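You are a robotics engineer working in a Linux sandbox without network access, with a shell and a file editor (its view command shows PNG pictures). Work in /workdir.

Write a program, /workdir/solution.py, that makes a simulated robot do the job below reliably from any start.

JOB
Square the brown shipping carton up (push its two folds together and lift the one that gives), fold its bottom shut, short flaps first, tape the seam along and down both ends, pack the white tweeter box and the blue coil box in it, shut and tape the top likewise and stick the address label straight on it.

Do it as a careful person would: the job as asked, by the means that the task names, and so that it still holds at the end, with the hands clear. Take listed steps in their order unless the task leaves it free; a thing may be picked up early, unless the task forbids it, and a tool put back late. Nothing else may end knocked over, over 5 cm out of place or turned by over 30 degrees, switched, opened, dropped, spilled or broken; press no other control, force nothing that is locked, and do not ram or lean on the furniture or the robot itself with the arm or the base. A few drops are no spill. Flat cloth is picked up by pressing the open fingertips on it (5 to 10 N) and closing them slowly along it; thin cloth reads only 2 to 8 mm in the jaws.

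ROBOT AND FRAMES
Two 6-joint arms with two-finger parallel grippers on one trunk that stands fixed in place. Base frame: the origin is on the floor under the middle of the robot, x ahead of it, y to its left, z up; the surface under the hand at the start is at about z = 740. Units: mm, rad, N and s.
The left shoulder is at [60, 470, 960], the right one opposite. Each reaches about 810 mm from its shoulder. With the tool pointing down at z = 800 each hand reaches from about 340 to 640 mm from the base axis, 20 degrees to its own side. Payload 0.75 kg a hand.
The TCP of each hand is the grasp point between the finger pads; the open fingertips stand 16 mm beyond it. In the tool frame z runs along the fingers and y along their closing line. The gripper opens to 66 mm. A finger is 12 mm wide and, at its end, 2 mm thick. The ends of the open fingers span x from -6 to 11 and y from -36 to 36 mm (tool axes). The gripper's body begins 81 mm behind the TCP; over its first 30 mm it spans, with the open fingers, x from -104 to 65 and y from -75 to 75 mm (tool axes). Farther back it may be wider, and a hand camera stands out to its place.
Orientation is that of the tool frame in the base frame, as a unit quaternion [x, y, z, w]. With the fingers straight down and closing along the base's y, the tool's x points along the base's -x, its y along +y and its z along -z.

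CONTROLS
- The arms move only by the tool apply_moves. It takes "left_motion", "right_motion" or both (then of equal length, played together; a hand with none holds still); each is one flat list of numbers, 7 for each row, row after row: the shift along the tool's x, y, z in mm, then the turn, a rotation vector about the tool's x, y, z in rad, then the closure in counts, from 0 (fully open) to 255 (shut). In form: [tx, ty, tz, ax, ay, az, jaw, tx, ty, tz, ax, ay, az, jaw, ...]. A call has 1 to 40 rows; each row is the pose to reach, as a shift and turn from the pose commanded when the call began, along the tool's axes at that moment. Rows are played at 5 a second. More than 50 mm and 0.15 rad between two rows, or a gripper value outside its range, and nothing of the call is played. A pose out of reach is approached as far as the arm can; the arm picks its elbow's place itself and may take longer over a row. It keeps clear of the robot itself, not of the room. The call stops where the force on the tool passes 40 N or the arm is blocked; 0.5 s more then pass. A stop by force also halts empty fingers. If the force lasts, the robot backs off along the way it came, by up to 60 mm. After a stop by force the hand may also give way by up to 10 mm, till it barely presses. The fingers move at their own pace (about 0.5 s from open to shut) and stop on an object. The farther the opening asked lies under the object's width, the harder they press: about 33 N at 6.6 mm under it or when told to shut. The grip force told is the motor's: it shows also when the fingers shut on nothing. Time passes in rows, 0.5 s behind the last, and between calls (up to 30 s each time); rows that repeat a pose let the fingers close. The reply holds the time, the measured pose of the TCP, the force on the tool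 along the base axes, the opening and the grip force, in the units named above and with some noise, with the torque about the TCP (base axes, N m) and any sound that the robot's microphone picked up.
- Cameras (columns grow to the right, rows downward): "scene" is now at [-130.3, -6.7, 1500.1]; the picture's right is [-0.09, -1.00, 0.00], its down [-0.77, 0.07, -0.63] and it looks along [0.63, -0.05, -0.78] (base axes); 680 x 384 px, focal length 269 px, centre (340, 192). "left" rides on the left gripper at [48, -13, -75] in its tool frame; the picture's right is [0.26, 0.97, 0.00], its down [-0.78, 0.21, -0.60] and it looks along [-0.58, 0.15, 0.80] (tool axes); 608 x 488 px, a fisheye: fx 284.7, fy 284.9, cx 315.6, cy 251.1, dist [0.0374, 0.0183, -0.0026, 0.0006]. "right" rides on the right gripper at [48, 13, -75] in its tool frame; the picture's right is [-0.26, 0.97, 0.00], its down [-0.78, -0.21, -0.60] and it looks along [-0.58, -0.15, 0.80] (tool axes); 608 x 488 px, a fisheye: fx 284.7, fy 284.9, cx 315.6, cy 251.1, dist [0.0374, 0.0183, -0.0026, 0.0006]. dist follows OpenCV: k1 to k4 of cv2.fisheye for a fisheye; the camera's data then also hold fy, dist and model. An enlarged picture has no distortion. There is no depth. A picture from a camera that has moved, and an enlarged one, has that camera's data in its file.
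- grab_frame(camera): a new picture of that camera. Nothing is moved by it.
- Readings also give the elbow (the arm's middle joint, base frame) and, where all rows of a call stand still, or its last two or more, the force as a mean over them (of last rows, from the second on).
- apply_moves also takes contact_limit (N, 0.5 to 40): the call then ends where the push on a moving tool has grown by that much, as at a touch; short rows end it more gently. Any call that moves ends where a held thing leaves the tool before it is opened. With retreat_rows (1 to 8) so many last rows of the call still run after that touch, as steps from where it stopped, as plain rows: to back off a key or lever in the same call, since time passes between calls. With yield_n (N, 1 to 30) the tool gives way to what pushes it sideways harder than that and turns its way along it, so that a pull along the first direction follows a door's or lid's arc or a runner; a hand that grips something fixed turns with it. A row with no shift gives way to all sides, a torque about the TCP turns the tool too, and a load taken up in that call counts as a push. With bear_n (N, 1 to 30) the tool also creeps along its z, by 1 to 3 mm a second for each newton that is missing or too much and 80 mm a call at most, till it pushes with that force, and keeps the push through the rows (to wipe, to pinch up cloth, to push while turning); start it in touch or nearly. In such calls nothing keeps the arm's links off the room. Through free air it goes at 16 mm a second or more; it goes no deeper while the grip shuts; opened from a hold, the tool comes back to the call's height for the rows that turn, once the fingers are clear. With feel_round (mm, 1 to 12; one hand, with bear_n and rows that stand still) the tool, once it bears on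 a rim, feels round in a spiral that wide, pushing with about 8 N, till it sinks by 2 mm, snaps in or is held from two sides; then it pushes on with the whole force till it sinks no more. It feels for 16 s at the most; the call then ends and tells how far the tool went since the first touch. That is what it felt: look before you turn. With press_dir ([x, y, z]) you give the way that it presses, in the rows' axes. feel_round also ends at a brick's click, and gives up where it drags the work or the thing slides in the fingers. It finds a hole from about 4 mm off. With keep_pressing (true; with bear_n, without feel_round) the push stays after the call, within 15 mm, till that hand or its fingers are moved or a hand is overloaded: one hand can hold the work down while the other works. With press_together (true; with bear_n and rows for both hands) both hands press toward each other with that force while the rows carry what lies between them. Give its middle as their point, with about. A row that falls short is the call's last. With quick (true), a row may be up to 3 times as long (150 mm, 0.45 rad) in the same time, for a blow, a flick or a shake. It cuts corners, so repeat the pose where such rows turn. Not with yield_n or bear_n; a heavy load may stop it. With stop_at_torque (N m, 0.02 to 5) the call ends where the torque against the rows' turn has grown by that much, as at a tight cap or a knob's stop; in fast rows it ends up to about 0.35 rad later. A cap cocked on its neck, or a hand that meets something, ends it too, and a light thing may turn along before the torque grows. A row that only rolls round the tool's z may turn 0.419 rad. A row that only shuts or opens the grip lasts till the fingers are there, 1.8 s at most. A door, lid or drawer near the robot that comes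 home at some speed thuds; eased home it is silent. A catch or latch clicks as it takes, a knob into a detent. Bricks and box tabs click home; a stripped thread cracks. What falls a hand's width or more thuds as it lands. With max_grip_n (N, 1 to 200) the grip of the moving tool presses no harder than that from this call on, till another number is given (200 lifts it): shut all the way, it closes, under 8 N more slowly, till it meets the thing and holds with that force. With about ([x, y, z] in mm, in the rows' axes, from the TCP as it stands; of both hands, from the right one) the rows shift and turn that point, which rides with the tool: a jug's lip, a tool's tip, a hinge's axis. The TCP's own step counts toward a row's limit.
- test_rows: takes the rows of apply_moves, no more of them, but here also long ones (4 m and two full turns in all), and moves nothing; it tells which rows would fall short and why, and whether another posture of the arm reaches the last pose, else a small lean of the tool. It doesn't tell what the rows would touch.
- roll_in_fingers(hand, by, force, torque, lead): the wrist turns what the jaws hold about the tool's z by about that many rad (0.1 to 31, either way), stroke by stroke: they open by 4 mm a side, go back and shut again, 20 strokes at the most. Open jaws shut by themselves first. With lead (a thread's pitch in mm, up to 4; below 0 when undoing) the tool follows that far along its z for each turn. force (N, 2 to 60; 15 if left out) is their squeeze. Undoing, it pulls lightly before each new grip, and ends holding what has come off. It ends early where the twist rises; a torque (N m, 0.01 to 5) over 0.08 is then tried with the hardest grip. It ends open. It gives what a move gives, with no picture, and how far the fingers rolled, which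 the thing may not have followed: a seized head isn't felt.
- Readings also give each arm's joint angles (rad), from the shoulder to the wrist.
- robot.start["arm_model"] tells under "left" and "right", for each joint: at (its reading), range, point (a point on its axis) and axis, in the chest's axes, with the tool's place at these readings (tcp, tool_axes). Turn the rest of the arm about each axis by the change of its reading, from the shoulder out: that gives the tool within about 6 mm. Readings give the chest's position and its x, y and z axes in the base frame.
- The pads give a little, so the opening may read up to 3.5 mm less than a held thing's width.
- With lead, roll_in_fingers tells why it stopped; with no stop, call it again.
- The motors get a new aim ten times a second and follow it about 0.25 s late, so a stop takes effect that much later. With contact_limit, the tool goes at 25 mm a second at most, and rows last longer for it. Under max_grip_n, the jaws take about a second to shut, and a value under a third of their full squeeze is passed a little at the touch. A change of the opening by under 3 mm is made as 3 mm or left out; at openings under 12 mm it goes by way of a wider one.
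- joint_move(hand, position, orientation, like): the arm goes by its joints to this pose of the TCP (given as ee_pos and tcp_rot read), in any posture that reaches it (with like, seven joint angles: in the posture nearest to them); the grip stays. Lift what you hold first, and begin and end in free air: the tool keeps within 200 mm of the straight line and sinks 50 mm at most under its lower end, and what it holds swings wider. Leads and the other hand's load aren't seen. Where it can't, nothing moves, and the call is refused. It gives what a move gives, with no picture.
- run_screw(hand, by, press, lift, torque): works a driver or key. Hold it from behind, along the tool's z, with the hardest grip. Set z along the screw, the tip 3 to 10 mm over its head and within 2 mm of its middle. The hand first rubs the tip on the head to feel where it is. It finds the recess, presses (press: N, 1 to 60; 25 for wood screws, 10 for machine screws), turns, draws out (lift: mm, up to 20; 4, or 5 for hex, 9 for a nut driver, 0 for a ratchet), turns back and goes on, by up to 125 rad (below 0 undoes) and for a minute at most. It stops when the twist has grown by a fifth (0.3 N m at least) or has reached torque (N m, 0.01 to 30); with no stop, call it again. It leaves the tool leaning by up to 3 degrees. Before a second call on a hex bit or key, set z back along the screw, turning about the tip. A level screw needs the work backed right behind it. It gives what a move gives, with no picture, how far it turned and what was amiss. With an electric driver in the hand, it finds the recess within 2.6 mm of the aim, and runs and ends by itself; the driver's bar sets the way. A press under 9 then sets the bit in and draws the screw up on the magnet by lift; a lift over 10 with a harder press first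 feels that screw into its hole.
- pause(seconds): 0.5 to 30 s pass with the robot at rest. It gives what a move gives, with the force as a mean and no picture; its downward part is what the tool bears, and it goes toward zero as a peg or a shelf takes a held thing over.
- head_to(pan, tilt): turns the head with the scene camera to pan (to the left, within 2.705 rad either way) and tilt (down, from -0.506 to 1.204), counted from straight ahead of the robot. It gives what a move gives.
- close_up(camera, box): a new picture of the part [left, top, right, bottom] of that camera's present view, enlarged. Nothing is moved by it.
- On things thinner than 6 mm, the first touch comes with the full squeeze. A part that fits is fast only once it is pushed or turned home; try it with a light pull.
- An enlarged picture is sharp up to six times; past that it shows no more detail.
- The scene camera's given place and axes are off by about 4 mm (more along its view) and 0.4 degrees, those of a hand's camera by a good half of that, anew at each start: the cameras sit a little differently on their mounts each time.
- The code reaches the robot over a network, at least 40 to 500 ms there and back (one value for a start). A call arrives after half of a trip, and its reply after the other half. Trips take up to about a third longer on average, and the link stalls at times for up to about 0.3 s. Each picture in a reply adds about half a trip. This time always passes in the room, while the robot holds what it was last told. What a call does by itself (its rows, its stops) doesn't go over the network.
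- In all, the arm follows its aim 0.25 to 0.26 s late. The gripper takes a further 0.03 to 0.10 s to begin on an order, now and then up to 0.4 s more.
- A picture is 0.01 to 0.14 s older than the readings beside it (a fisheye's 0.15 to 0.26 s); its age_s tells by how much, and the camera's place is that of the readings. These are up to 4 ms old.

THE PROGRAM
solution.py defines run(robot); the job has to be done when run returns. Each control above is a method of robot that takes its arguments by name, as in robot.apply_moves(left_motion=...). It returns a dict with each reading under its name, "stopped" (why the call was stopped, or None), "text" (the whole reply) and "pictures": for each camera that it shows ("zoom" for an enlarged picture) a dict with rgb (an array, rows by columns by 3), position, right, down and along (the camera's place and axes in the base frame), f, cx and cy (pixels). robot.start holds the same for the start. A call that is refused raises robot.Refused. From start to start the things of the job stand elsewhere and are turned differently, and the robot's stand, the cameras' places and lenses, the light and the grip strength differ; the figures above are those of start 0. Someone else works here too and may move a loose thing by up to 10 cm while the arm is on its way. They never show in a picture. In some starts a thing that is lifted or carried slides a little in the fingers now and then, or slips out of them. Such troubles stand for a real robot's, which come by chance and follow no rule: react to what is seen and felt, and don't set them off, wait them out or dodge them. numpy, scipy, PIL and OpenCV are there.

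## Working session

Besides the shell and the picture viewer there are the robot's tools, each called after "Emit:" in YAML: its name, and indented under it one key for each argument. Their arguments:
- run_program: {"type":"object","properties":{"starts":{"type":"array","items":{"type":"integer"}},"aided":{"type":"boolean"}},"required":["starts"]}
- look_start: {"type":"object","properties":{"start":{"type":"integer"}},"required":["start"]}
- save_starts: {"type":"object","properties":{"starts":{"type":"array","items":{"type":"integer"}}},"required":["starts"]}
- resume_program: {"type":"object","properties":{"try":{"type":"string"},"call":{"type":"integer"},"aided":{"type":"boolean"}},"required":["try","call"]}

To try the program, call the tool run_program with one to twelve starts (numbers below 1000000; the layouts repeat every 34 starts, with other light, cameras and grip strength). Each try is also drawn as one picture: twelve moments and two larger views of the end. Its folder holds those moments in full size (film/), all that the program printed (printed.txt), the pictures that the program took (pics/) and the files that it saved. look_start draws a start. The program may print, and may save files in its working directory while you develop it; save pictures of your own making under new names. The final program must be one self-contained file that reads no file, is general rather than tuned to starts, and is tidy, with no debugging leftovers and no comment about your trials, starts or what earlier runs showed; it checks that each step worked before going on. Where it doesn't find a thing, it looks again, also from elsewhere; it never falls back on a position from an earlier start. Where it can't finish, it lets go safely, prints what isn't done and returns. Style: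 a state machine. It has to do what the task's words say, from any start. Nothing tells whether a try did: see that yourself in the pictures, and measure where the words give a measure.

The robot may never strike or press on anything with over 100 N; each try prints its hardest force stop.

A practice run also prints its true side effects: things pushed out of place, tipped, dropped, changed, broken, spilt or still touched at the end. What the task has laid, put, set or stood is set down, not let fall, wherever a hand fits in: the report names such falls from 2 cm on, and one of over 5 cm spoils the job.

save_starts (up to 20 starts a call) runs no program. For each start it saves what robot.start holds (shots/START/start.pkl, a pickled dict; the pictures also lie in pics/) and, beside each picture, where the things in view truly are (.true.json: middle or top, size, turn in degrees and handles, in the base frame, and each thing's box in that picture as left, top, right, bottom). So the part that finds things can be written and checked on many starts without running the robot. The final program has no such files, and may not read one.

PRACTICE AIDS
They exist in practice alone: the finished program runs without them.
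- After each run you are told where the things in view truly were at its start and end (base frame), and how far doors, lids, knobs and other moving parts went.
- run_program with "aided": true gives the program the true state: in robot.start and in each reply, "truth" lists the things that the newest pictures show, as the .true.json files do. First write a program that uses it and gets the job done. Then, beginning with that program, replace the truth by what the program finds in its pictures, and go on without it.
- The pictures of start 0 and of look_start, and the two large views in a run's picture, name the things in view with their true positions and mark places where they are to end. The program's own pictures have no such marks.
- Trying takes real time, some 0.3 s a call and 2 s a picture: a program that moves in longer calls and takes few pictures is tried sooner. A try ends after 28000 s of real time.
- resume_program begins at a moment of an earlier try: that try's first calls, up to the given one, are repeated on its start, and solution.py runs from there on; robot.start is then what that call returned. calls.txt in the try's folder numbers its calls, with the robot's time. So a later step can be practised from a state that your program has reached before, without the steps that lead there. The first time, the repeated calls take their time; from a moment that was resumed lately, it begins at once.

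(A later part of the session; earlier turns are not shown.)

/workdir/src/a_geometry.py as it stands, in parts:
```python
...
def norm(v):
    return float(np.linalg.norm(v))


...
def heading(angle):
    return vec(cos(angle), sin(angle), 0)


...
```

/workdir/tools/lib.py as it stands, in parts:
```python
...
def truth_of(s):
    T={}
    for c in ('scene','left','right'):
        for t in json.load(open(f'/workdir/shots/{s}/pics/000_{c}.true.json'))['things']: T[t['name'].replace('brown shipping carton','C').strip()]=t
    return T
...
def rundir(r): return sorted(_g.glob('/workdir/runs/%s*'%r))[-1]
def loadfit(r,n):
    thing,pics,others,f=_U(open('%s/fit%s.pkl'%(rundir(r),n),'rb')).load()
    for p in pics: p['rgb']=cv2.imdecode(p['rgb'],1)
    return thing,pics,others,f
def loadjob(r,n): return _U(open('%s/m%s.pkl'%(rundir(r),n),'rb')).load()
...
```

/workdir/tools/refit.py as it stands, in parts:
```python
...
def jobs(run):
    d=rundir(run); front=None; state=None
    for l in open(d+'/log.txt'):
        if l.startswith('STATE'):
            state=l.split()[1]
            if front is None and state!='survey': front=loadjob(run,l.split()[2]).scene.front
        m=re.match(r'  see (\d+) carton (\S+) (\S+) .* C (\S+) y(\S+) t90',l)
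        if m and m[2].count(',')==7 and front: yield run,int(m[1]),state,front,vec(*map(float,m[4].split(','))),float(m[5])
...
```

View /workdir/scratch/m2.png

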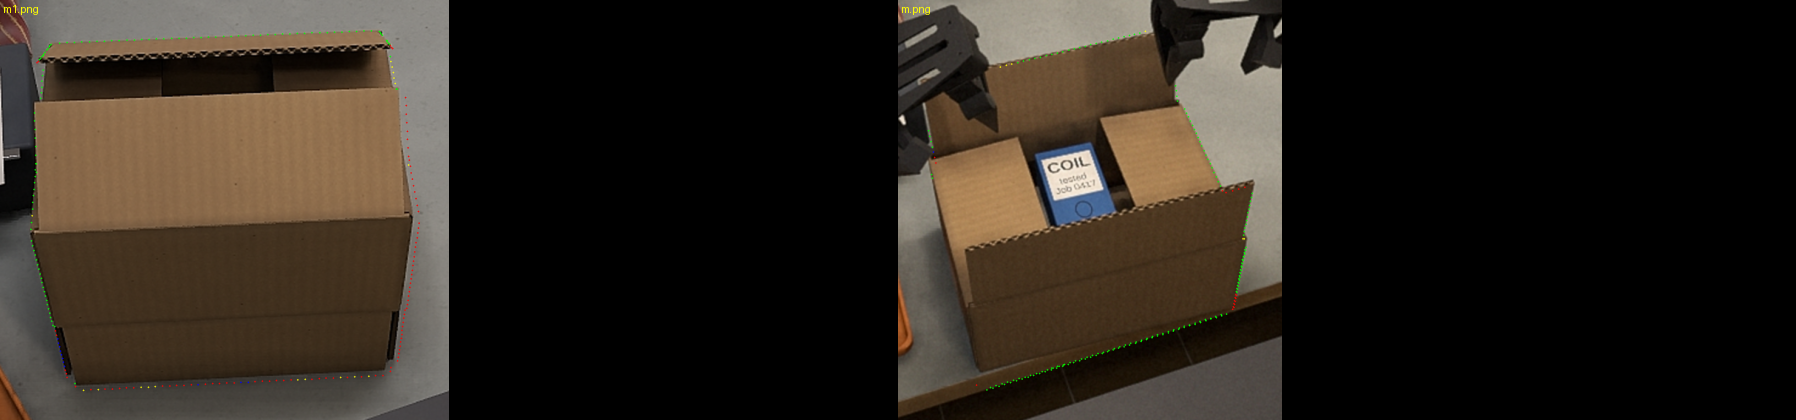

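```bash
cd /workdir/tools; cat > /tmp/err.py <<'E'
import sys; sys.path.insert(0,'/workdir/tools')
from refit import *
for s in (14,18,17,6,7,31,10,11,12,15,16,19):
    run='108_start%d'%s; R=[]
    for j in jobs(run):
        thing,pics,others,f=loadfit(run,j[1]); C,y=j[4:]
        c=min((C+k*76.75*heading(y+90) for k in (1,-1)),key=lambda c:norm((c-f.values[:3])[:2]))
        if len(pics)==1 and f.share>0.5: R.append([C[2]>830,*(f.values[:3]-c)[:2],f.share])
    R=np.array(R); job=loadjob(run,60) if os.path.exists(rundir(run)+'/m60.pkl') else None
    print(s,'flaps',np.median(R[R[:,0]==1],0)[1:]*[1,1,100],'upright',np.median(R[R[:,0]==0],0)[1:]*[1,1,100] if (R[:,0]==0).any() else '','head',job and job.rig.head_errors[6:]*[1,1,1,1000,1000,1000])
import json
for s in (14,18,17,6,27): T=truth_of(s); print(s,T['C']['size'])
E
python3 /tmp/err.py; sed -n '/STATE fold_short 1/,/STATE hold_flaps/p' ../runs/108_start14/log.txt | grep "see" | cut -c1-170
```

```text
14 flaps [ 2.2  6.8 85. ] upright [ 2.9  8.1 97.2] head [-1.6 -3.9 -3.   1.   0.1 12.1]
18 flaps [ 1.1  0.6 92.9] upright [ 0.2  1.1 99.3] head [ 0.8 -4.1  5.8 -5.7  0.8 -4.4]
17 flaps [-0.5 -0.2 95.5] upright [ -1.9  -0.3 100. ] head [-0.3  4.4  6.5  1.   0.5 -6.1]
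6 flaps [-2.5 -1.9 91.7] upright [-17.2   0.5  68.6] head [ -3.3  -2.3   2.1   2.6   3.7 -18. ]
7 flaps [ 4.5 -1.8 96.8] upright [  2.8  -0.8 100. ] head [  2.7   0.3   4.1   0.5   3.4 -13.8]
31 flaps [ 0.3 -0.7 89.2] upright [-14.9   0.6  69.3] head [-0.9 -4.   5.6 -1.6  3.6 -5.4]
10 flaps [ 1.7  0.  86.1] upright  head None
11 flaps [ 2.2  3.  94.1] upright [ 1.5  2.3 82. ] head [ 1.6 -0.9  5.5 -0.2 -1.7 -6.7]
12 flaps [ 3.9  2.2 97.1] upright  head [2.4 1.7 2.5 3.  3.9 6.7]
15 flaps [ 2.5  2.1 96.6] upright [ 2.   3.7 95.4] head [-3.5 -0.9  5.3 -1.4  2.4  8.3]
16 flaps [-1.6 -0.9 96.3] upright [ -1.5   2.  100. ] head None
19 flaps [ 4.5 -1.2 91.8] upright [ 2.2  1.1 83.5] head [ 7.4  3.   1.1 -4.3  1.1  6.2]
14 [220.0, 101.0, 4.0]
18 [220.0, 101.0, 4.0]
17 [220.0, 101.0, 4.0]
6 [220.0, 101.0, 4.0]
27 [220.0, 101.0, 4.0]
  see 199 carton 365,-171,-99,90,2,0,0,-8 0.91/129 lw=89 C 285,-164,866 y-100 t90 I 360,-177,911
  see 200 carton 365,-171,-99,90,2,1,0,-8 0.91/128 lw=89 C 285,-164,866 y-100 t90 I 360,-177,911
  see 205 carton 362,-172,-97,87,1,1,0,-13 0.74/262 bb=-10 bw=91 ft=2 lw=89 rw=89 C 285,-164,866 y-100 t90 I 360,-177,911
  see 215 carton 363,-168,-101,88,90,90,4,-8 0.90/123 bb=-10 bw=93 lb=89 lw=87 rb=92 rw=87 C 284,-155,866 y-102 t90 I 359,-172,911
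  see 220 carton 360,-168,-101,87,90,90,-0,-11 0.86/223 bb=-10 bw=93 lb=89 lw=87 rb=92 rw=87 C 284,-155,866 y-102 t90 I 359,-172,911
```

```bash
cd /workdir; wc -l src/*; cat src/a_geometry.py src/b_vision.py
```

```text
   245 src/a_geometry.py
   261 src/b_vision.py
   103 src/c_things.py
   211 src/d_rig.py
   282 src/e_scene.py
   210 src/f_plans.py
   224 src/g_planner.py
   464 src/h_job.py
   134 src/z_dev.py
  2134 total
"""Square, fold, tape, pack, shut and label a shipping carton with two arms.

The job is a state machine (class Job, at the end of the file). Things are found by fitting simple solid
models to the pictures; the same fit calibrates the arms and the cameras. Lengths are in mm, and angles
are in degrees except for joint angles and rotation vectors.
"""
import collections
import contextlib
import functools
import itertools
from collections import namedtuple

import cv2
import numpy as np
from scipy.ndimage import map_coordinates
from scipy.spatial.transform import Rotation

# ---------------------------------------------------------------- geometry

X, Y, Z = np.eye(3)
LEFT, RIGHT = HANDS = 'left', 'right'
TABLE = 740.0


class Trouble(Exception):
    """A step did not go as planned."""


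def check(condition, complaint):
    if not condition:
        raise Trouble(complaint)


def vec(*values):
    return np.array(values, float)


def norm(v):
    return float(np.linalg.norm(v))


def unit(v):
    return np.asarray(v, float) / norm(v)


def at(point, z):
    """The point's place on the table, at height z."""
    return vec(point[0], point[1], z)


def matrix(rotvec):
    return cv2.Rodrigues(np.asarray(rotvec, float))[0]


def rotvec(rotation):
    return Rotation.from_matrix(rotation).as_rotvec()


def turn(axis, angle):
    return matrix(unit(axis) * np.radians(angle))


def sin(angle):
    return np.sin(np.radians(angle))


def cos(angle):
    return np.cos(np.radians(angle))


def heading(angle):
    return vec(cos(angle), sin(angle), 0)


def azimuth(v):
    return float(np.degrees(np.arctan2(v[1], v[0])))


def wrap(angle, period=360):
    return (angle + period / 2) % period - period / 2


def ramp(x, low, high):
    return np.clip((x - low) / (high - low), 0, 1)


def tool(toward, tilt=0.0, roll=0.0):
    """Fingers that lean from straight down toward an azimuth; at roll 0 they close across the lean."""
    return turn(Z, toward) @ turn(Y, -tilt) @ np.diag([-1.0, 1, -1]) @ turn(Z, roll)


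def flush(toward, tilt, wall):
    """A leaning tool, rolled so that the edges of its fingertips lie along the wall with the normal `wall`."""
    axes = tool(toward, tilt)
    edge = unit(np.cross(axes[:, 2], wall))
    return np.stack([edge, np.cross(axes[:, 2], edge), axes[:, 2]], 1)


Pose = namedtuple('Pose', 'place axes gap', defaults=[None])
OPEN = 66.0
TIP = vec(0, 0, 16)


def put(point, axes, gap=None, on=TIP):
    """The pose that brings the tool's point `on` to `point`."""
    return Pose(point - axes @ on, axes, gap)


def shifted(pose, by, gap=None):
    return Pose(pose.place + by, pose.axes, pose.gap if gap is None else gap)


def between(a, b, share):
    return Pose(a.place + (b.place - a.place) * share, a.axes @ matrix(rotvec(a.axes.T @ b.axes) * share), b.gap)


class Frame:
    """A thing's axes on the table, from [x, y, yaw, ...]: u along it, v across it."""

    def __init__(self, values):
        self.middle, self.yaw = at(values, TABLE), values[2]
        self.u, self.v = heading(self.yaw), heading(self.yaw + 90)

    def __call__(self, along, across=0.0, up=0.0):
        return self.middle + self.u * along + self.v * across + Z * up


def apart(a, b):
    """How far two [x, y, yaw, ...] differ; a degree counts as 3 mm."""
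    return norm((a[:3] - b[:3]) * vec(1, 1, 3))


def steps(a, b, length, angle):
    """How many steps of at most this length and angle (rad) lead from pose a to pose b."""
    return int(np.ceil(max(norm(b.place - a.place) / length, norm(rotvec(a.axes.T @ b.axes)) / angle, 1e-6)))


# ---------------------------------------------------------------- arm kinematics

SHOULDER = {LEFT: vec(60, 470, 960), RIGHT: vec(60, -470, 960)}
MIRROR = {LEFT: -1, RIGHT: 1}
UPPER_ARM, FOREARM, HAND = vec(59.55, 0, 300), 300.0, 199.7
# The joint ranges, narrowed to keep off the stretched elbow and the straight wrist.
LOWEST = np.radians([-170, -100, 35, -173, 9, -173])
HIGHEST = np.radians([170, 69, 172, 173, 124, 173])
PLATFORM = vec(180, 0, 833)
# Points on the gripper, in tool axes: a finger from its pad outward, the rail, the cameras and the wrist.
FINGER = vec((2, 2, 16), (-14, 13, -10), (11, 13, -10), (-29, 23, -40), (24, 23, -40))
BODY = vec(*itertools.product((-40, 27), (-76, -38, 0, 38, 76), (-72, -102)),
           *itertools.product((-115, -78), (-22, 22), (-90, -135)), (62, -15, -70), (62, 15, -70),
           *itertools.product((-30, 30), (-30, 30), (-150, -200)))


def about_z(a):
    c, s = np.cos(a), np.sin(a)
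    return np.array([[c, -s, 0], [s, c, 0], [0, 0, 1]])


def about_y(a):
    c, s = np.cos(a), np.sin(a)
    return np.array([[c, 0, s], [0, 1, 0], [-s, 0, c]])


def forward(hand, q):
    s = MIRROR[hand]
    upper = about_z(s * q[0]) @ about_y(q[1])
    fore = upper @ about_y(q[2])
    axes = fore @ about_z(s * q[3]) @ about_y(q[4]) @ about_z(s * q[5])
    return Pose(SHOULDER[hand] + upper @ UPPER_ARM + fore[:, 2] * FOREARM + axes[:, 2] * HAND, axes)


def wrist(hand, pose):
    return pose.place - pose.axes[:, 2] * HAND - SHOULDER[hand]


def inverse(hand, pose):
    """Joint angles for the pose; out of reach, the elbow's angle comes out beyond its range."""
    s, w = MIRROR[hand], wrist(hand, pose)
    upper, bend = norm(UPPER_ARM), np.arctan2(UPPER_ARM[0], UPPER_ARM[2])
    c = (w @ w - upper ** 2 - FOREARM ** 2) / (2 * upper * FOREARM)
    elbow = np.arccos(np.clip(c, -1, 1)) - max(c - 1, 0) * 5
    swing = np.arctan2(w[1], w[0])
    lift = np.arctan2(np.hypot(w[0], w[1]), w[2]) - np.arctan2(FOREARM * np.sin(elbow), upper + FOREARM * np.cos(elbow))
    m = (about_z(swing) @ about_y(lift + elbow)).T @ pose.axes
    return vec(s * swing, lift - bend, elbow + bend, s * np.arctan2(m[1, 2], m[0, 2]),
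               np.arccos(np.clip(m[2, 2], -1, 1)), s * np.arctan2(m[2, 1], -m[2, 0]))


def hull(pose):
    """The gripper's outermost points."""
    finger = FINGER + Y * (OPEN if pose.gap is None else pose.gap) / 2
    return pose.place + np.vstack([finger, finger * vec(1, -1, 1), BODY]) @ pose.axes.T


def room(hand, pose):
    """The room, in degrees or steps of 3 mm, that is left to the joints' ends and to the robot's own body."""
    q, w, points = inverse(hand, pose), wrist(hand, pose), hull(pose)
    joints = np.degrees(min((q - LOWEST).min(), (HIGHEST - q).min()))
    platform = np.maximum(points[:, 0] - PLATFORM[0], points[:, 2] - PLATFORM[2]).min() - 5
    return min(joints, (np.hypot(w[0], w[1]) - 175) / 3, platform / 3)


def filled(poses):
    """The poses, with more of them between."""
    path = poses[:1]
    for a, b in zip(poses, poses[1:]):
        n = steps(a, b, 40, 0.2)
        path += [between(a, b, k / n) for k in range(1, n + 1)]
    return path


def ease(plan):
    """The least room along a plan, which gives each hand a list of poses; below 0 it can't be played."""
    least = np.inf
    for hand, poses in plan.items():
        path = filled(poses)
        jump = np.abs(np.diff([inverse(hand, p) for p in path + path[-1:]], axis=0)).max()
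        least = min(least, min(room(hand, p) for p in path), 100 * (1.2 - jump))
    return least


def best(options, rating, enough=8.0):
    """The first option that is rated well enough, else the best one; with its rating."""
    found = (-np.inf, None)
    for option in options:
        found = max(found, (rating(option), option), key=lambda rated: rated[0])
        if found[0] >= enough:
            break
    return found


def choose(options, rating, what, enough=8.0):
    rated, option = best(options, rating, enough)
    check(rated > 0, f'there is no room to {what}')
    return option


def least(ratings):
    """The lowest of the ratings; those after a bad one are not worked out."""
    lowest = np.inf
    for rating in ratings:
        lowest = min(lowest, rating)
        if lowest < 0:
            break
    return lowest


# ---------------------------------------------------------------- pictures

def project(picture, points):
    d = np.atleast_2d(points) - picture['position']
    x, y, z = d @ picture['right'], d @ picture['down'], d @ picture['along']
    if picture.get('model') == 'fisheye':
        r = np.hypot(x, y) + 1e-9
        t = np.arctan2(r, z)
        z = r / (t * np.polyval([*picture['dist'][::-1], 1], t * t))
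    return np.stack([picture['cx'] + picture['f'] * x / z, picture['cy'] + picture.get('fy', picture['f']) * y / z], -1)


def rays(picture, pixels):
    x = (pixels[:, 0] - picture['cx']) / picture['f']
    y = (pixels[:, 1] - picture['cy']) / picture.get('fy', picture['f'])
    z = np.ones(len(x))
    if picture.get('model') == 'fisheye':
        t = r = np.hypot(x, y) + 1e-9
        for _ in range(10):
            t = r / np.polyval([*picture['dist'][::-1], 1], t * t)
        z = r / np.tan(t)
    d = np.outer(x, picture['right']) + np.outer(y, picture['down']) + np.outer(z, picture['along'])
    return d / np.linalg.norm(d, axis=1, keepdims=True)


def colours(picture):
    """For each colour of the job, how surely each pixel has it; the grey table is the reference."""
    maps = picture['maps']
    if not maps:
        image = cv2.GaussianBlur(picture['rgb'].astype(np.float32), (0, 0), 0.8)
        r, g, b = np.moveaxis(np.log(image + 4), 2, 0)
        warm, green, light = r - b, g - (r + b) / 2, image.max(2)
        grey = (np.abs(warm) < 0.22) & (np.abs(green) < 0.1) & (light > 90)
        plain = [np.median(m[grey]) for m in (warm, green, light)] if grey.mean() > 0.02 else (0.03, 0.02, 170)
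        warm, green, light = warm - plain[0], green - plain[1], light / plain[2]
        lit, red = ramp(light, 0.16, 0.26), ramp(-green, 0.13, 0.23)
        neutral = 1 - ramp(np.abs(warm - 0.08), 0.2, 0.4)
        maps.update(card=ramp(warm, 0.17, 0.33) * lit * (1 - red), orange=ramp(warm, 0.62, 0.85) * lit * (1 - red),
                    red=red * ramp(warm, 0.2, 0.4) * lit, blue=ramp(-warm, 0.3, 0.55) * lit,
                    white=neutral * ramp(light, 0.45, 0.65), bright=neutral * ramp(light, 1.05, 1.2),
                    dark=(1 - ramp(light, 0.35, 0.55)) * (1 - ramp(np.abs(warm), 0.25, 0.45)),
                    warm=warm, light=np.log(light + 0.05))
        for name in maps:
            maps[name] = maps[name].astype(np.float16)
    return maps


def sample(picture, colour, pixels):
    """A colour map's values at these pixels."""
    values = colours(picture)[colour].astype(np.float32)
    return map_coordinates(values, [pixels[..., 1] - 0.5, pixels[..., 0] - 0.5], order=1, mode='nearest')


def inside(picture, pixels, rim=0):
    height, width = picture['rgb'].shape[:2]
    return ((pixels > rim) & (pixels < vec(width, height) - rim)).all(-1)


# ---------------------------------------------------------------- solid models

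Shape = namedtuple('Shape', 'corners normals depths edges faces')
Solid = namedtuple('Solid', 'place axes shape colour')


@functools.lru_cache(None)
def prism(outline, height):
    """A convex outline (anticlockwise) in the xy plane, given a height about that plane."""
    flat, n = np.array(outline, float), len(outline)
    corners = np.vstack([np.c_[flat, np.full(n, z)] for z in (-height / 2, height / 2)])
    normals = np.array([unit(np.cross(corners[(i + 1) % n] - corners[i], Z)) for i in range(n)] + [-Z, Z])
    edges, faces = [], []
    for i in range(n):
        j = (i + 1) % n
        edges += [(i, j), (n + i, n + j), (j, n + j)]
        faces += [(i, n), (i, n + 1), (i, j)]
    return Shape(corners, normals, (corners @ normals.T).max(0), np.array(edges), np.array(faces))


def block(length, width, height):
    x, y = length / 2, width / 2
    return prism(((-x, -y), (x, -y), (x, y), (-x, y)), height)


def drum(radius, height):
    return prism(tuple((radius * cos(a), radius * sin(a)) for a in range(0, 360, 15)), height)


def corners(solid):
    return solid.place + solid.shape.corners @ solid.axes.T


def first_hit(solids, eye, directions):
    """For each ray, the number of the nearest solid on it (-1 for none) and its distance."""
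    nearest, distance = np.full(len(directions), -1), np.full(len(directions), np.inf)
    for i, solid in enumerate(solids):
        normals = solid.shape.normals @ solid.axes.T
        slope = directions @ normals.T + 1e-12
        t = (solid.shape.depths - normals @ (eye - solid.place)) / slope
        enter, leave = np.where(slope < 0, t, -np.inf).max(1), np.where(slope > 0, t, np.inf).min(1)
        hit = (0 < enter) & (enter < leave) & (enter < distance)
        nearest[hit], distance[hit] = i, enter[hit]
    return nearest, distance


def clearance(points, solids):
    """How far the points keep off the solids, at least."""
    return min([(((points - s.place) @ s.axes) @ s.shape.normals.T - s.shape.depths).max(1).min() for s in solids], default=np.inf)


def skeleton(solids):
    """Points along the solids' edges."""
    ends = np.vstack([corners(solid)[solid.shape.edges] for solid in solids])
    return np.vstack([ends[:, 0] + (ends[:, 1] - ends[:, 0]) * share for share in np.arange(0, 1, 0.125)])


def carried(solids, owners, points):
    """Points given in their owners' axes, in the base frame."""
    places, axes = np.array([s.place for s in solids]), np.array([s.axes for s in solids])
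    return places[owners] + np.einsum('nij,nj->ni', axes[owners], points)


Outline = namedtuple('Outline', 'owners points pixels normals colours behind')
ALIKE = {'card': ('card', 'orange'), 'orange': ('card', 'orange'), 'white': ('white', 'bright')}


def outline(picture, solids, others=(), spacing=8.0):
    """Points on the solids' visible contours where the colour should change, with outward normals."""
    eye, owners, points, tangents = picture['position'], [], [], []
    for i, solid in enumerate(solids):
        shape = solid.shape
        facing = shape.normals @ ((eye - solid.place) @ solid.axes) > shape.depths
        contour = facing[shape.faces[:, 0]] != facing[shape.faces[:, 1]]
        for a, b in shape.corners[shape.edges[contour & (solid.colour not in (None, 'dark'))]]:
            n = int(norm(b - a) / spacing)
            owners += [i] * n
            points += [a + (b - a) * (k + 1) / (n + 1) for k in range(n)]
            tangents += [solid.axes @ unit(b - a)] * n
    owners, points = np.array(owners), np.array(points)
    places = carried(solids, owners, points)
    pixels = project(picture, places)
    along = project(picture, places + np.array(tangents)) - pixels
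    normals = along[:, ::-1] * vec(1, -1) / (np.linalg.norm(along, axis=1, keepdims=True) + 1e-9)
    middles = np.array([corners(s).mean(0) for s in solids])[owners]
    normals *= -np.sign(((project(picture, places + (middles - places) * 0.01) - pixels) * normals).sum(1))[:, None]
    solids = [*solids, *others]
    names = np.array([str(s.colour) for s in solids] + ['table'])
    distance = np.linalg.norm(places - eye, axis=1)
    keep = inside(picture, pixels, 6) & ((places - eye) @ picture['along'] > 0.45 * distance)
    owners, points, pixels, normals, distance = (a[keep] for a in (owners, points, pixels, normals, distance))
    hit, depth = first_hit(solids, eye, rays(picture, pixels - normals * 0.3))
    keep = (names[hit] == names[owners]) & (depth > distance - 15)
    for out in (1.5, 4):
        hit, depth = first_hit(solids, eye, rays(picture, pixels + normals * out))
        alike = [other in ALIKE.get(own, (own,)) for own, other in zip(names[owners], names[hit])]
        keep &= ~np.array(alike, bool) & (depth > distance - 4)
    return Outline(owners[keep], points[keep], pixels[keep], normals[keep], names[owners][keep], names[hit][keep])


def edges_near(picture, line, reach, width=4):
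    """How far out from each contour point its colour ends, whether it does, and whether an arm hides it."""
    offsets = np.arange(-reach - width, reach + width + 1)
    pixels = line.pixels[:, None] + line.normals[:, None] * offsets[:, None]
    profile = np.zeros(pixels.shape[:2])
    for colour in set(line.colours):
        profile[line.colours == colour] = sample(picture, colour, pixels[line.colours == colour])
    side = np.linspace(0.5, 1, width)
    windows = functools.partial(np.lib.stride_tricks.sliding_window_view, window_shape=2 * width + 1, axis=1)
    drop = windows(profile) @ np.r_[side, 0, -side[::-1]] / side.sum()
    hidden = windows(sample(picture, 'dark', pixels))[:, :, width + 2:].mean(2) > 0.5
    hidden &= (line.behind != 'dark')[:, None]
    best = np.argmax(drop * ~hidden - 0.25 * np.abs(offsets[width:-width]) / reach, 1)
    rows = np.arange(len(best))
    near = pixels[rows[:, None], best[:, None] + width + np.arange(-3, 4)] - 0.5
    rgb = np.stack([map_coordinates(picture['rgb'][..., k], [near[..., 1], near[..., 0]], float, 1, 'nearest')
                    for k in range(3)], -1)
    rgb -= rgb[:, -1:]
    covered = np.clip((rgb * rgb[:, :1]).sum(2) / ((rgb[:, :1] ** 2).sum(2) + 1e-6), 0, 1).sum(1)
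    good = (drop[rows, best] > 0.45) & ~hidden[rows, best] & (0 < best) & (best < 2 * reach)
    return best - reach + np.clip(covered - 3.5, -1.5, 1.5), good, hidden[:, reach]


Fit = namedtuple('Fit', 'values share count')


def fit(model, guess, spread, others=(), reaches=(14, 8, 5, 4)):
    """Adjusts values till the contours of model(values) = (solids, pictures) lie on the pictures' edges."""
    guess, spread = np.array(guess, float), np.array(spread, float)
    values = guess.copy()
    for reach in reaches:
        solids, pictures = model(values)
        found, visible = [], 0
        for i, picture in enumerate(pictures):
            line = outline(picture, solids, others)
            if len(line.owners):
                offset, good, hidden = edges_near(picture, line, reach)
                visible += (good | ~hidden).sum()
                targets = line.pixels + line.normals * offset[:, None]
                found.append((i, line.owners[good], line.points[good], line.normals[good], targets[good]))

        def misses(trial):
            solids, pictures = model(trial)
            return np.concatenate([((project(pictures[i], carried(solids, owners, points)) - targets) * normals).sum(1)
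                                   for i, owners, points, normals, targets in found] + [[]])

        miss = misses(values)
        if len(miss) < 8:
            return Fit(values, 0.0, 0)
        slopes = np.stack([(misses(values + step * 0.01) - miss) / 0.01 for step in np.diag(spread)], 1)
        change = np.zeros(len(values))
        for scale in (reach / 2, reach / 3, max(1, reach / 5), max(0.8, reach / 8)):
            weight = 0.25 / (1 + ((miss + slopes @ change) / scale) ** 2) ** 2
            change = -np.linalg.solve(slopes.T @ (slopes * weight[:, None]) + np.eye(len(values)),
                                      slopes.T @ (weight * miss) + (values - guess) / spread)
        values = values + change * spread
    count = int((np.abs(miss + slopes @ change) < 3).sum())
    return Fit(values, count / visible, count)


def from_above(picture, colour, middle, half, cell):
    """A colour map as seen on the level plane through `middle`; rows run along x, columns along y."""
    line = np.arange(-half, half + 1) * cell
    grid = middle + np.stack(np.meshgrid(line, line, [0.0], indexing='ij'), -1).reshape(-1, 3)
    pixels = project(picture, grid)
    return (sample(picture, colour, pixels) * inside(picture, pixels)).reshape(len(line), -1).astype(np.float32)


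def search(picture, model, guess, reach, turns, others=()):
    """The values, but for x, y and yaw as guessed, at which the model best matches the picture's colours."""
    eye, points = picture['position'], np.vstack([corners(s) for s in model(guess) if s.colour])
    middle = at(guess, points[:, 2].mean())
    size = np.linalg.norm(points - middle, axis=1).max() * 1.3
    cell = np.clip(size / 40, 2.5, 6)
    half, extra = int(size / cell) + 6, int(reach / cell)
    names = sorted({s.colour for s in model(guess) if s.colour})

    def drawing(solids, half):
        """The solids as seen on the plane: the number of each cell's colour, 255 for any other."""
        drawn = np.zeros((2 * half + 1,) * 2, np.uint8)
        for solid in sorted(solids, key=lambda s: -norm(s.place - eye)):
            d = corners(solid) - eye
            if d[:, 2].max() < -20:
                cells = ((eye + d * ((middle[2] - eye[2]) / d[:, 2:]) - middle)[:, 1::-1] / cell + half) * 16
                cv2.fillConvexPoly(drawn, cv2.convexHull(cells.astype(np.int32)),
                                   names.index(solid.colour) + 1 if solid.colour in names else 255, shift=4)
        return drawn

    covered = drawing([s for s in others if corners(s)[:, 2].max() > points[:, 2].min() + 8], half + extra) > 0
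    maps = [np.where(covered, np.float32(0.4), from_above(picture, name, middle, half + extra, cell)) for name in names]
    best = (-np.inf, None)
    for yaw in guess[2] + np.array(turns, float):
        drawn, score = drawing(model([*guess[:2], yaw, *guess[3:]]), half), 0
        for k, values in enumerate(maps):
            own = (drawn == k + 1).astype(np.float32)
            ring = cv2.dilate(own, np.ones((9, 9))) * (drawn != k + 1) * (drawn != 255)
            score = score + cv2.matchTemplate(values, own / max(own.sum(), 1) - ring / max(ring.sum(), 1), cv2.TM_CCORR)
        i, j = np.unravel_index(np.argmax(score), score.shape)
        if score[i, j] > best[0]:
            best = score[i, j], vec(guess[0] + (i - extra) * cell, guess[1] + (j - extra) * cell, yaw, *guess[3:])
    return best[1]
```

```bash
cd /workdir; cat src/c_things.py src/d_rig.py
```

```text
# ---------------------------------------------------------------- the things of the job
# Each model turns [x, y, yaw, ...] into solids.

LENGTH, WIDTH, WALL, FLAP, CARD = 220.0, 150.0, 101.0, 74.0, 3.5
LONG_HINGE, SHORT_HINGE = 52.0, 48.0            # from the middle of the walls
SPRUNG = 53.0                                   # the angle that a folded long flap springs back to
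FLAT_LENGTH, FLAT_WIDTH = 370.0, 252.5
BOXES = {'white': (56.0, 75.0, 48.0), 'blue': (50.0, 85.0, 40.0)}
TRAY, TRAY_FLOOR = (190.0, 140.0, 13.0), TABLE + 5
LABEL, FEEDER_TOP = (115.0, 76.5), TABLE + 75
HANDLE = vec(-234.5, 33.5, 0)                   # in the gun's axes: from the roller, x along the handle
GUN_MIDDLE = TABLE + 29


def placed(values, z, parts):
    axes = turn(Z, values[2])
    return [Solid(at(values, z) + axes @ vec(*offset), axes, shape, colour) for offset, shape, colour in parts]


def flat_carton(values):
    """About its middle; the yaw points from the short top panel to the long one."""
    return placed(values, TABLE, [((-75, 0, 1.75), block(218, FLAT_WIDTH, CARD), 'card'),
                                  ((75, 0, 10.5), block(219, FLAT_WIDTH, CARD), 'card'),
                                  ((0.5, 0, 5.5), block(FLAT_LENGTH - 1, 245, 5), 'card')])


def tube(middle, axes, shear, upper, lower):
    """The opened carton: x runs along the long walls, z along the tube. The flaps at its two ends are folded
    inward by the angles in `upper` and `lower`, in the order -x, +x, -y, +y."""
    across = heading(shear)
    solids = []
    for k, (offset, along, length, hinge) in enumerate([
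            (-X * LENGTH / 2, -across, WIDTH, SHORT_HINGE), (X * LENGTH / 2, across, WIDTH, SHORT_HINGE),
            (-across * WIDTH / 2, X, LENGTH, LONG_HINGE), (across * WIDTH / 2, -X, LENGTH, LONG_HINGE)]):
        out = np.cross(along, Z)
        wall = np.stack([along, -out, Z], 1)
        solids.append(Solid(middle + axes @ (offset + out * CARD / 2), axes @ wall, block(length + 3, CARD, WALL), 'card'))
        for end, angle in ((1, upper[k]), (-1, lower[k])):
            flap = wall @ turn(X, -end * angle)
            place = offset + Z * end * hinge + flap @ vec(0, -CARD / 2, end * FLAP / 2)
            solids.append(Solid(middle + axes @ place, axes @ flap, block(length - 4, CARD, FLAP), 'card'))
    return solids


def lying_carton(values, shut=False):
    """About the long wall that it lies on: [x, y, yaw, shear]. Its far end may be shut."""
    middle = Frame(values)(WIDTH / 2 * cos(values[3]), 0, CARD + WIDTH / 2 * sin(values[3]))
    return tube(middle, turn(Z, values[2]) @ turn(X, 90), values[3], [0] * 4, [90 * shut] * 4)


def wall_middle(on_flaps):
    return TABLE + LONG_HINGE + (FLAP if on_flaps else 0.3)


def standing_carton(values, on_flaps):
    """On its top flaps or on its shut bottom: [x, y, yaw, shear, four upper flap angles]."""
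    return tube(at(values, wall_middle(on_flaps)), turn(Z, values[2]), values[3], values[4:8], [90 * (not on_flaps)] * 4)


def shut_carton(values):
    return standing_carton([*values, 90, 90, 90, 90], False)


def tray(values):
    rim = tuple((x * (TRAY[0] / 2 - 13) + 13 * cos(a + b), y * (TRAY[1] / 2 - 13) + 13 * sin(a + b))
                for a, x, y in ((0, 1, 1), (90, -1, 1), (180, -1, -1), (270, 1, -1)) for b in (0, 45, 90))
    return placed(values, TABLE, [((0, 0, 8), prism(rim, 5), 'orange')])


def box(name, values, floor=TRAY_FLOOR):
    width, length, height = BOXES[name]
    top = (0, block(width, length, 1)) if name == 'white' else (12.3, block(43, 45, 1))
    return placed(values, floor, [((0, 0, height / 2 - 0.5), block(width, length, height - 1), name),
                                  ((0, top[0], height - 0.5), top[1], 'bright')])


def feeder(values):
    """About the label's middle; the yaw points from the label's free end into the feeder."""
    return placed(values, TABLE, [((30, 0, 36), block(108, 118, 72), 'dark'), ((0, 0, 75), block(*LABEL, 0.5), 'bright')])


def label(middle, axes):
    return [Solid(middle, axes, block(*LABEL, 0.5), 'white')]


def stuck_label(values):
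    return label(at(values, wall_middle(False) + LONG_HINGE + CARD), turn(Z, values[2]))


def gun(roller, axes):
    """The tape gun about its roller; z points to the side that is up as it lies."""
    plate = prism(((8, -5), (6, 12), (-95, 62), (-172, 62), (-172, 0), (-80, -14)), 3)
    parts = [((-105.5, 59, 1.5), drum(53.7, 47), 'orange'), (HANDLE + X * 3, block(124, 21, 31), 'red'),
             ((0, 0, -27.5), plate, None), ((0, 0, 0), drum(12, 52), None)]
    return [Solid(roller + axes @ vec(*offset), axes, shape, colour) for offset, shape, colour in parts]


def lying_gun(values):
    """About the middle of its handle."""
    axes = turn(Z, values[2])
    return gun(at(values, GUN_MIDDLE) - axes @ HANDLE, axes)


# ---------------------------------------------------------------- the robot

SCENE = 'scene'
SHOULDER_LIFT = np.eye(6)[1]


class Stopped(Trouble):
    """The robot ended a move early."""


def corrected(picture, errors):
    """The picture with its camera's true place. Errors: six joint offsets, then the mount's shift and turn."""
    read = true = Pose(np.zeros(3), np.eye(3))
    if picture['camera'] in HANDS:
        read, true = (forward(picture['camera'], picture['joints'] + offsets) for offsets in (0, errors[:6]))
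    place, axes = picture['given']
    right, down, along = (true.axes @ matrix(errors[9:]) @ read.axes.T @ axes).T
    return {**picture, 'position': true.place + true.axes @ (read.axes.T @ (place - read.place) + errors[6:9]),
            'right': right, 'down': down, 'along': along}


class Arm:
    """One arm: the pose wanted (aim), the pose sent for it, and where the hand has got to."""

    def __init__(self, hand, reply):
        self.hand, self.errors = hand, np.zeros(12)
        self.play = vec((0.12, 1.1, 0.38, 0.1, 0.2, 0.18), (0, -0.5, -0.1, 0, -0.1, 0))     # friction and sag
        self.read(reply)
        self.restart(OPEN)

    def read(self, reply):
        self.joints = np.delete(reply[self.hand + '_joint angles'], 2)
        self.gap = reply[self.hand + '_finger_gap']
        self.reading = vec(*reply[self.hand + '_ee_pos']), vec(*reply[self.hand + '_tcp_rot'])

    def restart(self, gap):
        """After a stop the robot counts its rows from where the hand is."""
        self.aim, self.sent = self.pose._replace(gap=gap), forward(self.hand, self.joints)
        self.slack, self.trim = np.zeros(6), np.zeros((2, 6))

    def recalibrate(self, errors):
        self.aim = forward(self.hand, inverse(self.hand, self.aim) + (errors - self.errors)[:6])._replace(gap=self.aim.gap)
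        self.errors = errors

    @property
    def pose(self):
        return forward(self.hand, self.joints + self.errors[:6])

    @property
    def tip(self):
        return self.pose.place + self.pose.axes @ TIP

    @property
    def lag(self):
        return self.pose.place - self.aim.place

    @property
    def holds(self):
        return self.aim.gap == 0 and self.gap > 1.5

    def command(self, pose):
        """Takes a new aim, and gives the pose to send for it: one that leads by the joints' friction and sag."""
        q = inverse(self.hand, pose)
        travel = np.degrees(q - inverse(self.hand, self.aim))
        self.aim, self.slack = pose, np.clip(self.slack + np.clip(travel / 0.12, -1.2, 1.2), -1, 1)
        far = (norm(wrist(self.hand, pose)[:2]) - 450) / 100
        friction, sag = self.play + self.trim + np.outer((0.2, -0.3), SHOULDER_LIFT) * far
        lead = np.radians(self.slack * friction + sag)
        return forward(self.hand, q + lead - self.errors[:6])._replace(gap=pose.gap)

    def shortfall(self):
        """The friction and the sag that would explain what the hand, at rest in free air, misses its aim by."""
        miss = np.clip(np.degrees(inverse(self.hand, self.aim) - self.joints - self.errors[:6]), -1, 1)
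        return vec(self.slack, np.ones(6)) * miss * (np.abs(self.slack) > 0.9), miss


class Rig:
    """The robot's controls, in the base frame and calibrated."""

    def __init__(self, robot):
        self.robot = robot
        self.arms = {hand: Arm(hand, robot.start) for hand in HANDS}
        self.head_errors, self.view = np.zeros(12), None

    def call(self, control, **arguments):
        try:
            reply = getattr(self.robot, control)(**arguments)
        except self.robot.Refused as refusal:
            raise Trouble(f'{control} was refused: {refusal}') from None
        if 'left_joint angles' in reply:
            for arm in self.arms.values():
                arm.read(reply)
        return reply

    def take_over(self, hand):
        """A small move by the joints makes the robot count its rows from where the hand is."""
        place, rotation = self.arms[hand].reading
        place = place + Z * 10 + unit(at(SHOULDER[hand] - place, 0)) * 30
        self.call('joint_move', hand=hand, position=place.tolist(), orientation=rotation.tolist())
        self.arms[hand].restart(self.arms[hand].aim.gap)

    def wait(self, seconds):
        for part in np.diff(np.linspace(0, seconds, int(np.ceil(seconds / 30)) + 1)):
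            self.call('pause', seconds=float(part))

    def move(self, plan, step=12.0, angle=0.1, rest=2, **options):
        """Takes each hand of the plan through its poses, in time with the other, and rests there for some rows."""
        aims = {hand: [self.arms[hand].aim] for hand in plan}
        for goals in zip(*plan.values()):
            n = max(steps(aims[hand][-1], goal, step, angle) for hand, goal in zip(plan, goals))
            for path, goal in zip(aims.values(), goals):
                start = path[-1]
                goal = goal._replace(gap=start.gap) if goal.gap is None else goal
                path += [between(start, goal, k / n) for k in range(1, n + 1)]
        for hand, path in aims.items():
            limit = min(room(hand, path[0]), 0) - 3
            check(all(room(hand, pose) > limit for pose in path[1:]), f'the {hand} hand cannot follow its path')
        rows = {hand: [self.arms[hand].sent] for hand in plan}
        for poses in list(zip(*aims.values()))[1:]:
            goals = [self.arms[hand].command(pose) for hand, pose in zip(plan, poses)]
            n = max(steps(path[-1], goal, 48, 0.145) for path, goal in zip(rows.values(), goals))
            for path, goal in zip(rows.values(), goals):
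                path += [between(path[-1], goal, k / n) for k in range(1, n + 1)]
        rows = {hand: path[1:] + path[-1:] * rest for hand, path in rows.items()}
        for first in range(0, len(rows[hand]), 40):
            self.send({hand: path[first:first + 40] for hand, path in rows.items()}, options)

    def send(self, rows, options):
        motions = {}
        for hand, path in rows.items():
            place, axes, _ = self.arms[hand].sent
            motions[hand + '_motion'] = [float(x) for pose in path for x in (
                *(axes.T @ (pose.place - place)), *rotvec(axes.T @ pose.axes), round(255 * (1 - pose.gap / OPEN)))]
        reply = self.call('apply_moves', **motions, **options)
        stop = reply['stopped'] or ('out of reach' in reply['text'] and 'a row was out of reach')
        for hand, path in rows.items():
            self.arms[hand].sent = path[-1]
        if stop:
            for hand, arm in self.arms.items():
                arm.restart(rows[hand][-1].gap if hand in rows else arm.aim.gap)
            raise Stopped(stop)

    def carry(self, hand, poses, **options):
        """Takes a hand that holds something through the poses; after a stop it goes on from where it is."""
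        arm, path = self.arms[hand], filled([self.arms[hand].aim, *poses])[1:]
        for _ in range(2):
            with contextlib.suppress(Stopped):
                return self.move({hand: poses}, **options)
            check(arm.holds, f'the {hand} hand has lost what it held')
            poses = path[np.argmin([norm(pose.place - arm.aim.place) for pose in path]):]
        self.move({hand: poses}, **options)

    def shift(self, hand, by, gap=None, **options):
        self.move({hand: [shifted(self.arms[hand].aim, by, gap)]}, **options)

    def grip(self, hand, gap, force=200):
        """Opens or shuts the fingers, and gives the opening that they have come to."""
        self.shift(hand, 0, gap, rest=7, max_grip_n=force)
        return self.arms[hand].gap

    def settle(self, *hands):
        for _ in range(3):
            off = [self.arms[hand] for hand in hands if norm(self.arms[hand].lag) > 1.5]
            if not off:
                break
            for arm in off:
                change, miss = arm.shortfall()
                arm.trim += 0.4 * change
                arm.slack = np.where(np.abs(miss) > 0.12, np.sign(miss), arm.slack)
            self.move({arm.hand: [arm.aim] for arm in off})

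    def advance(self, hand, way, distance, lag=4.0, step=3.0, stall=0.6, against=None):
        """Moves a hand along the way till it stalls, missing that share of each step, and has fallen behind by `lag`;
        gives how far, or None. What a hand that it presses against gives way counts too."""
        def behind():
            return ((self.arms[against].lag if against else 0) - self.arms[hand].lag) @ way

        if way[2] < -0.9:       # near its shoulder an arm is much stiffer upward
            give = (norm((self.arms[hand].tip - SHOULDER[hand])[:2]) / 450) ** 2 / 2.5
            step, lag = min(step, 10 * give), min(lag, 17 * give)
        free = behind() + step
        for gone in np.arange(step, distance + step, step):
            before = behind()
            self.shift(hand, way * step, rest=1)
            if behind() - before < stall * step:
                free = behind()
            if behind() - free > lag:
                return gone
        return None

    def turn_head(self, pan, tilt):
        self.call('head_to', pan=pan, tilt=tilt)
        self.view = self.look(SCENE)

    def look(self, camera, points=None):
        """A calibrated picture; the scene camera zooms in on the points."""
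        if points is None or camera != SCENE:
            picture = self.call('grab_frame', camera=camera)['pictures'][camera]
        else:
            pixels, size = project(self.view, points), vec(*self.view['rgb'].shape[1::-1])
            half = size / 2 * np.clip((np.ptp(pixels, axis=0) + 24) / size, 1 / 5, 1).max()
            middle = np.clip((pixels.min(0) + pixels.max(0)) / 2, half, size - half)
            box = [int(round(x)) for x in (*(middle - half), *(middle + half))]
            picture = self.call('close_up', camera=camera, box=box)['pictures']['zoom']
        axes = np.stack([picture['right'], picture['down'], picture['along']], 1)
        picture = {**picture, 'camera': camera, 'given': (vec(*picture['position']), axes), 'maps': {}}
        if camera == SCENE:
            return corrected(picture, self.head_errors)
        return corrected({**picture, 'joints': self.arms[camera].joints}, self.arms[camera].errors)
```

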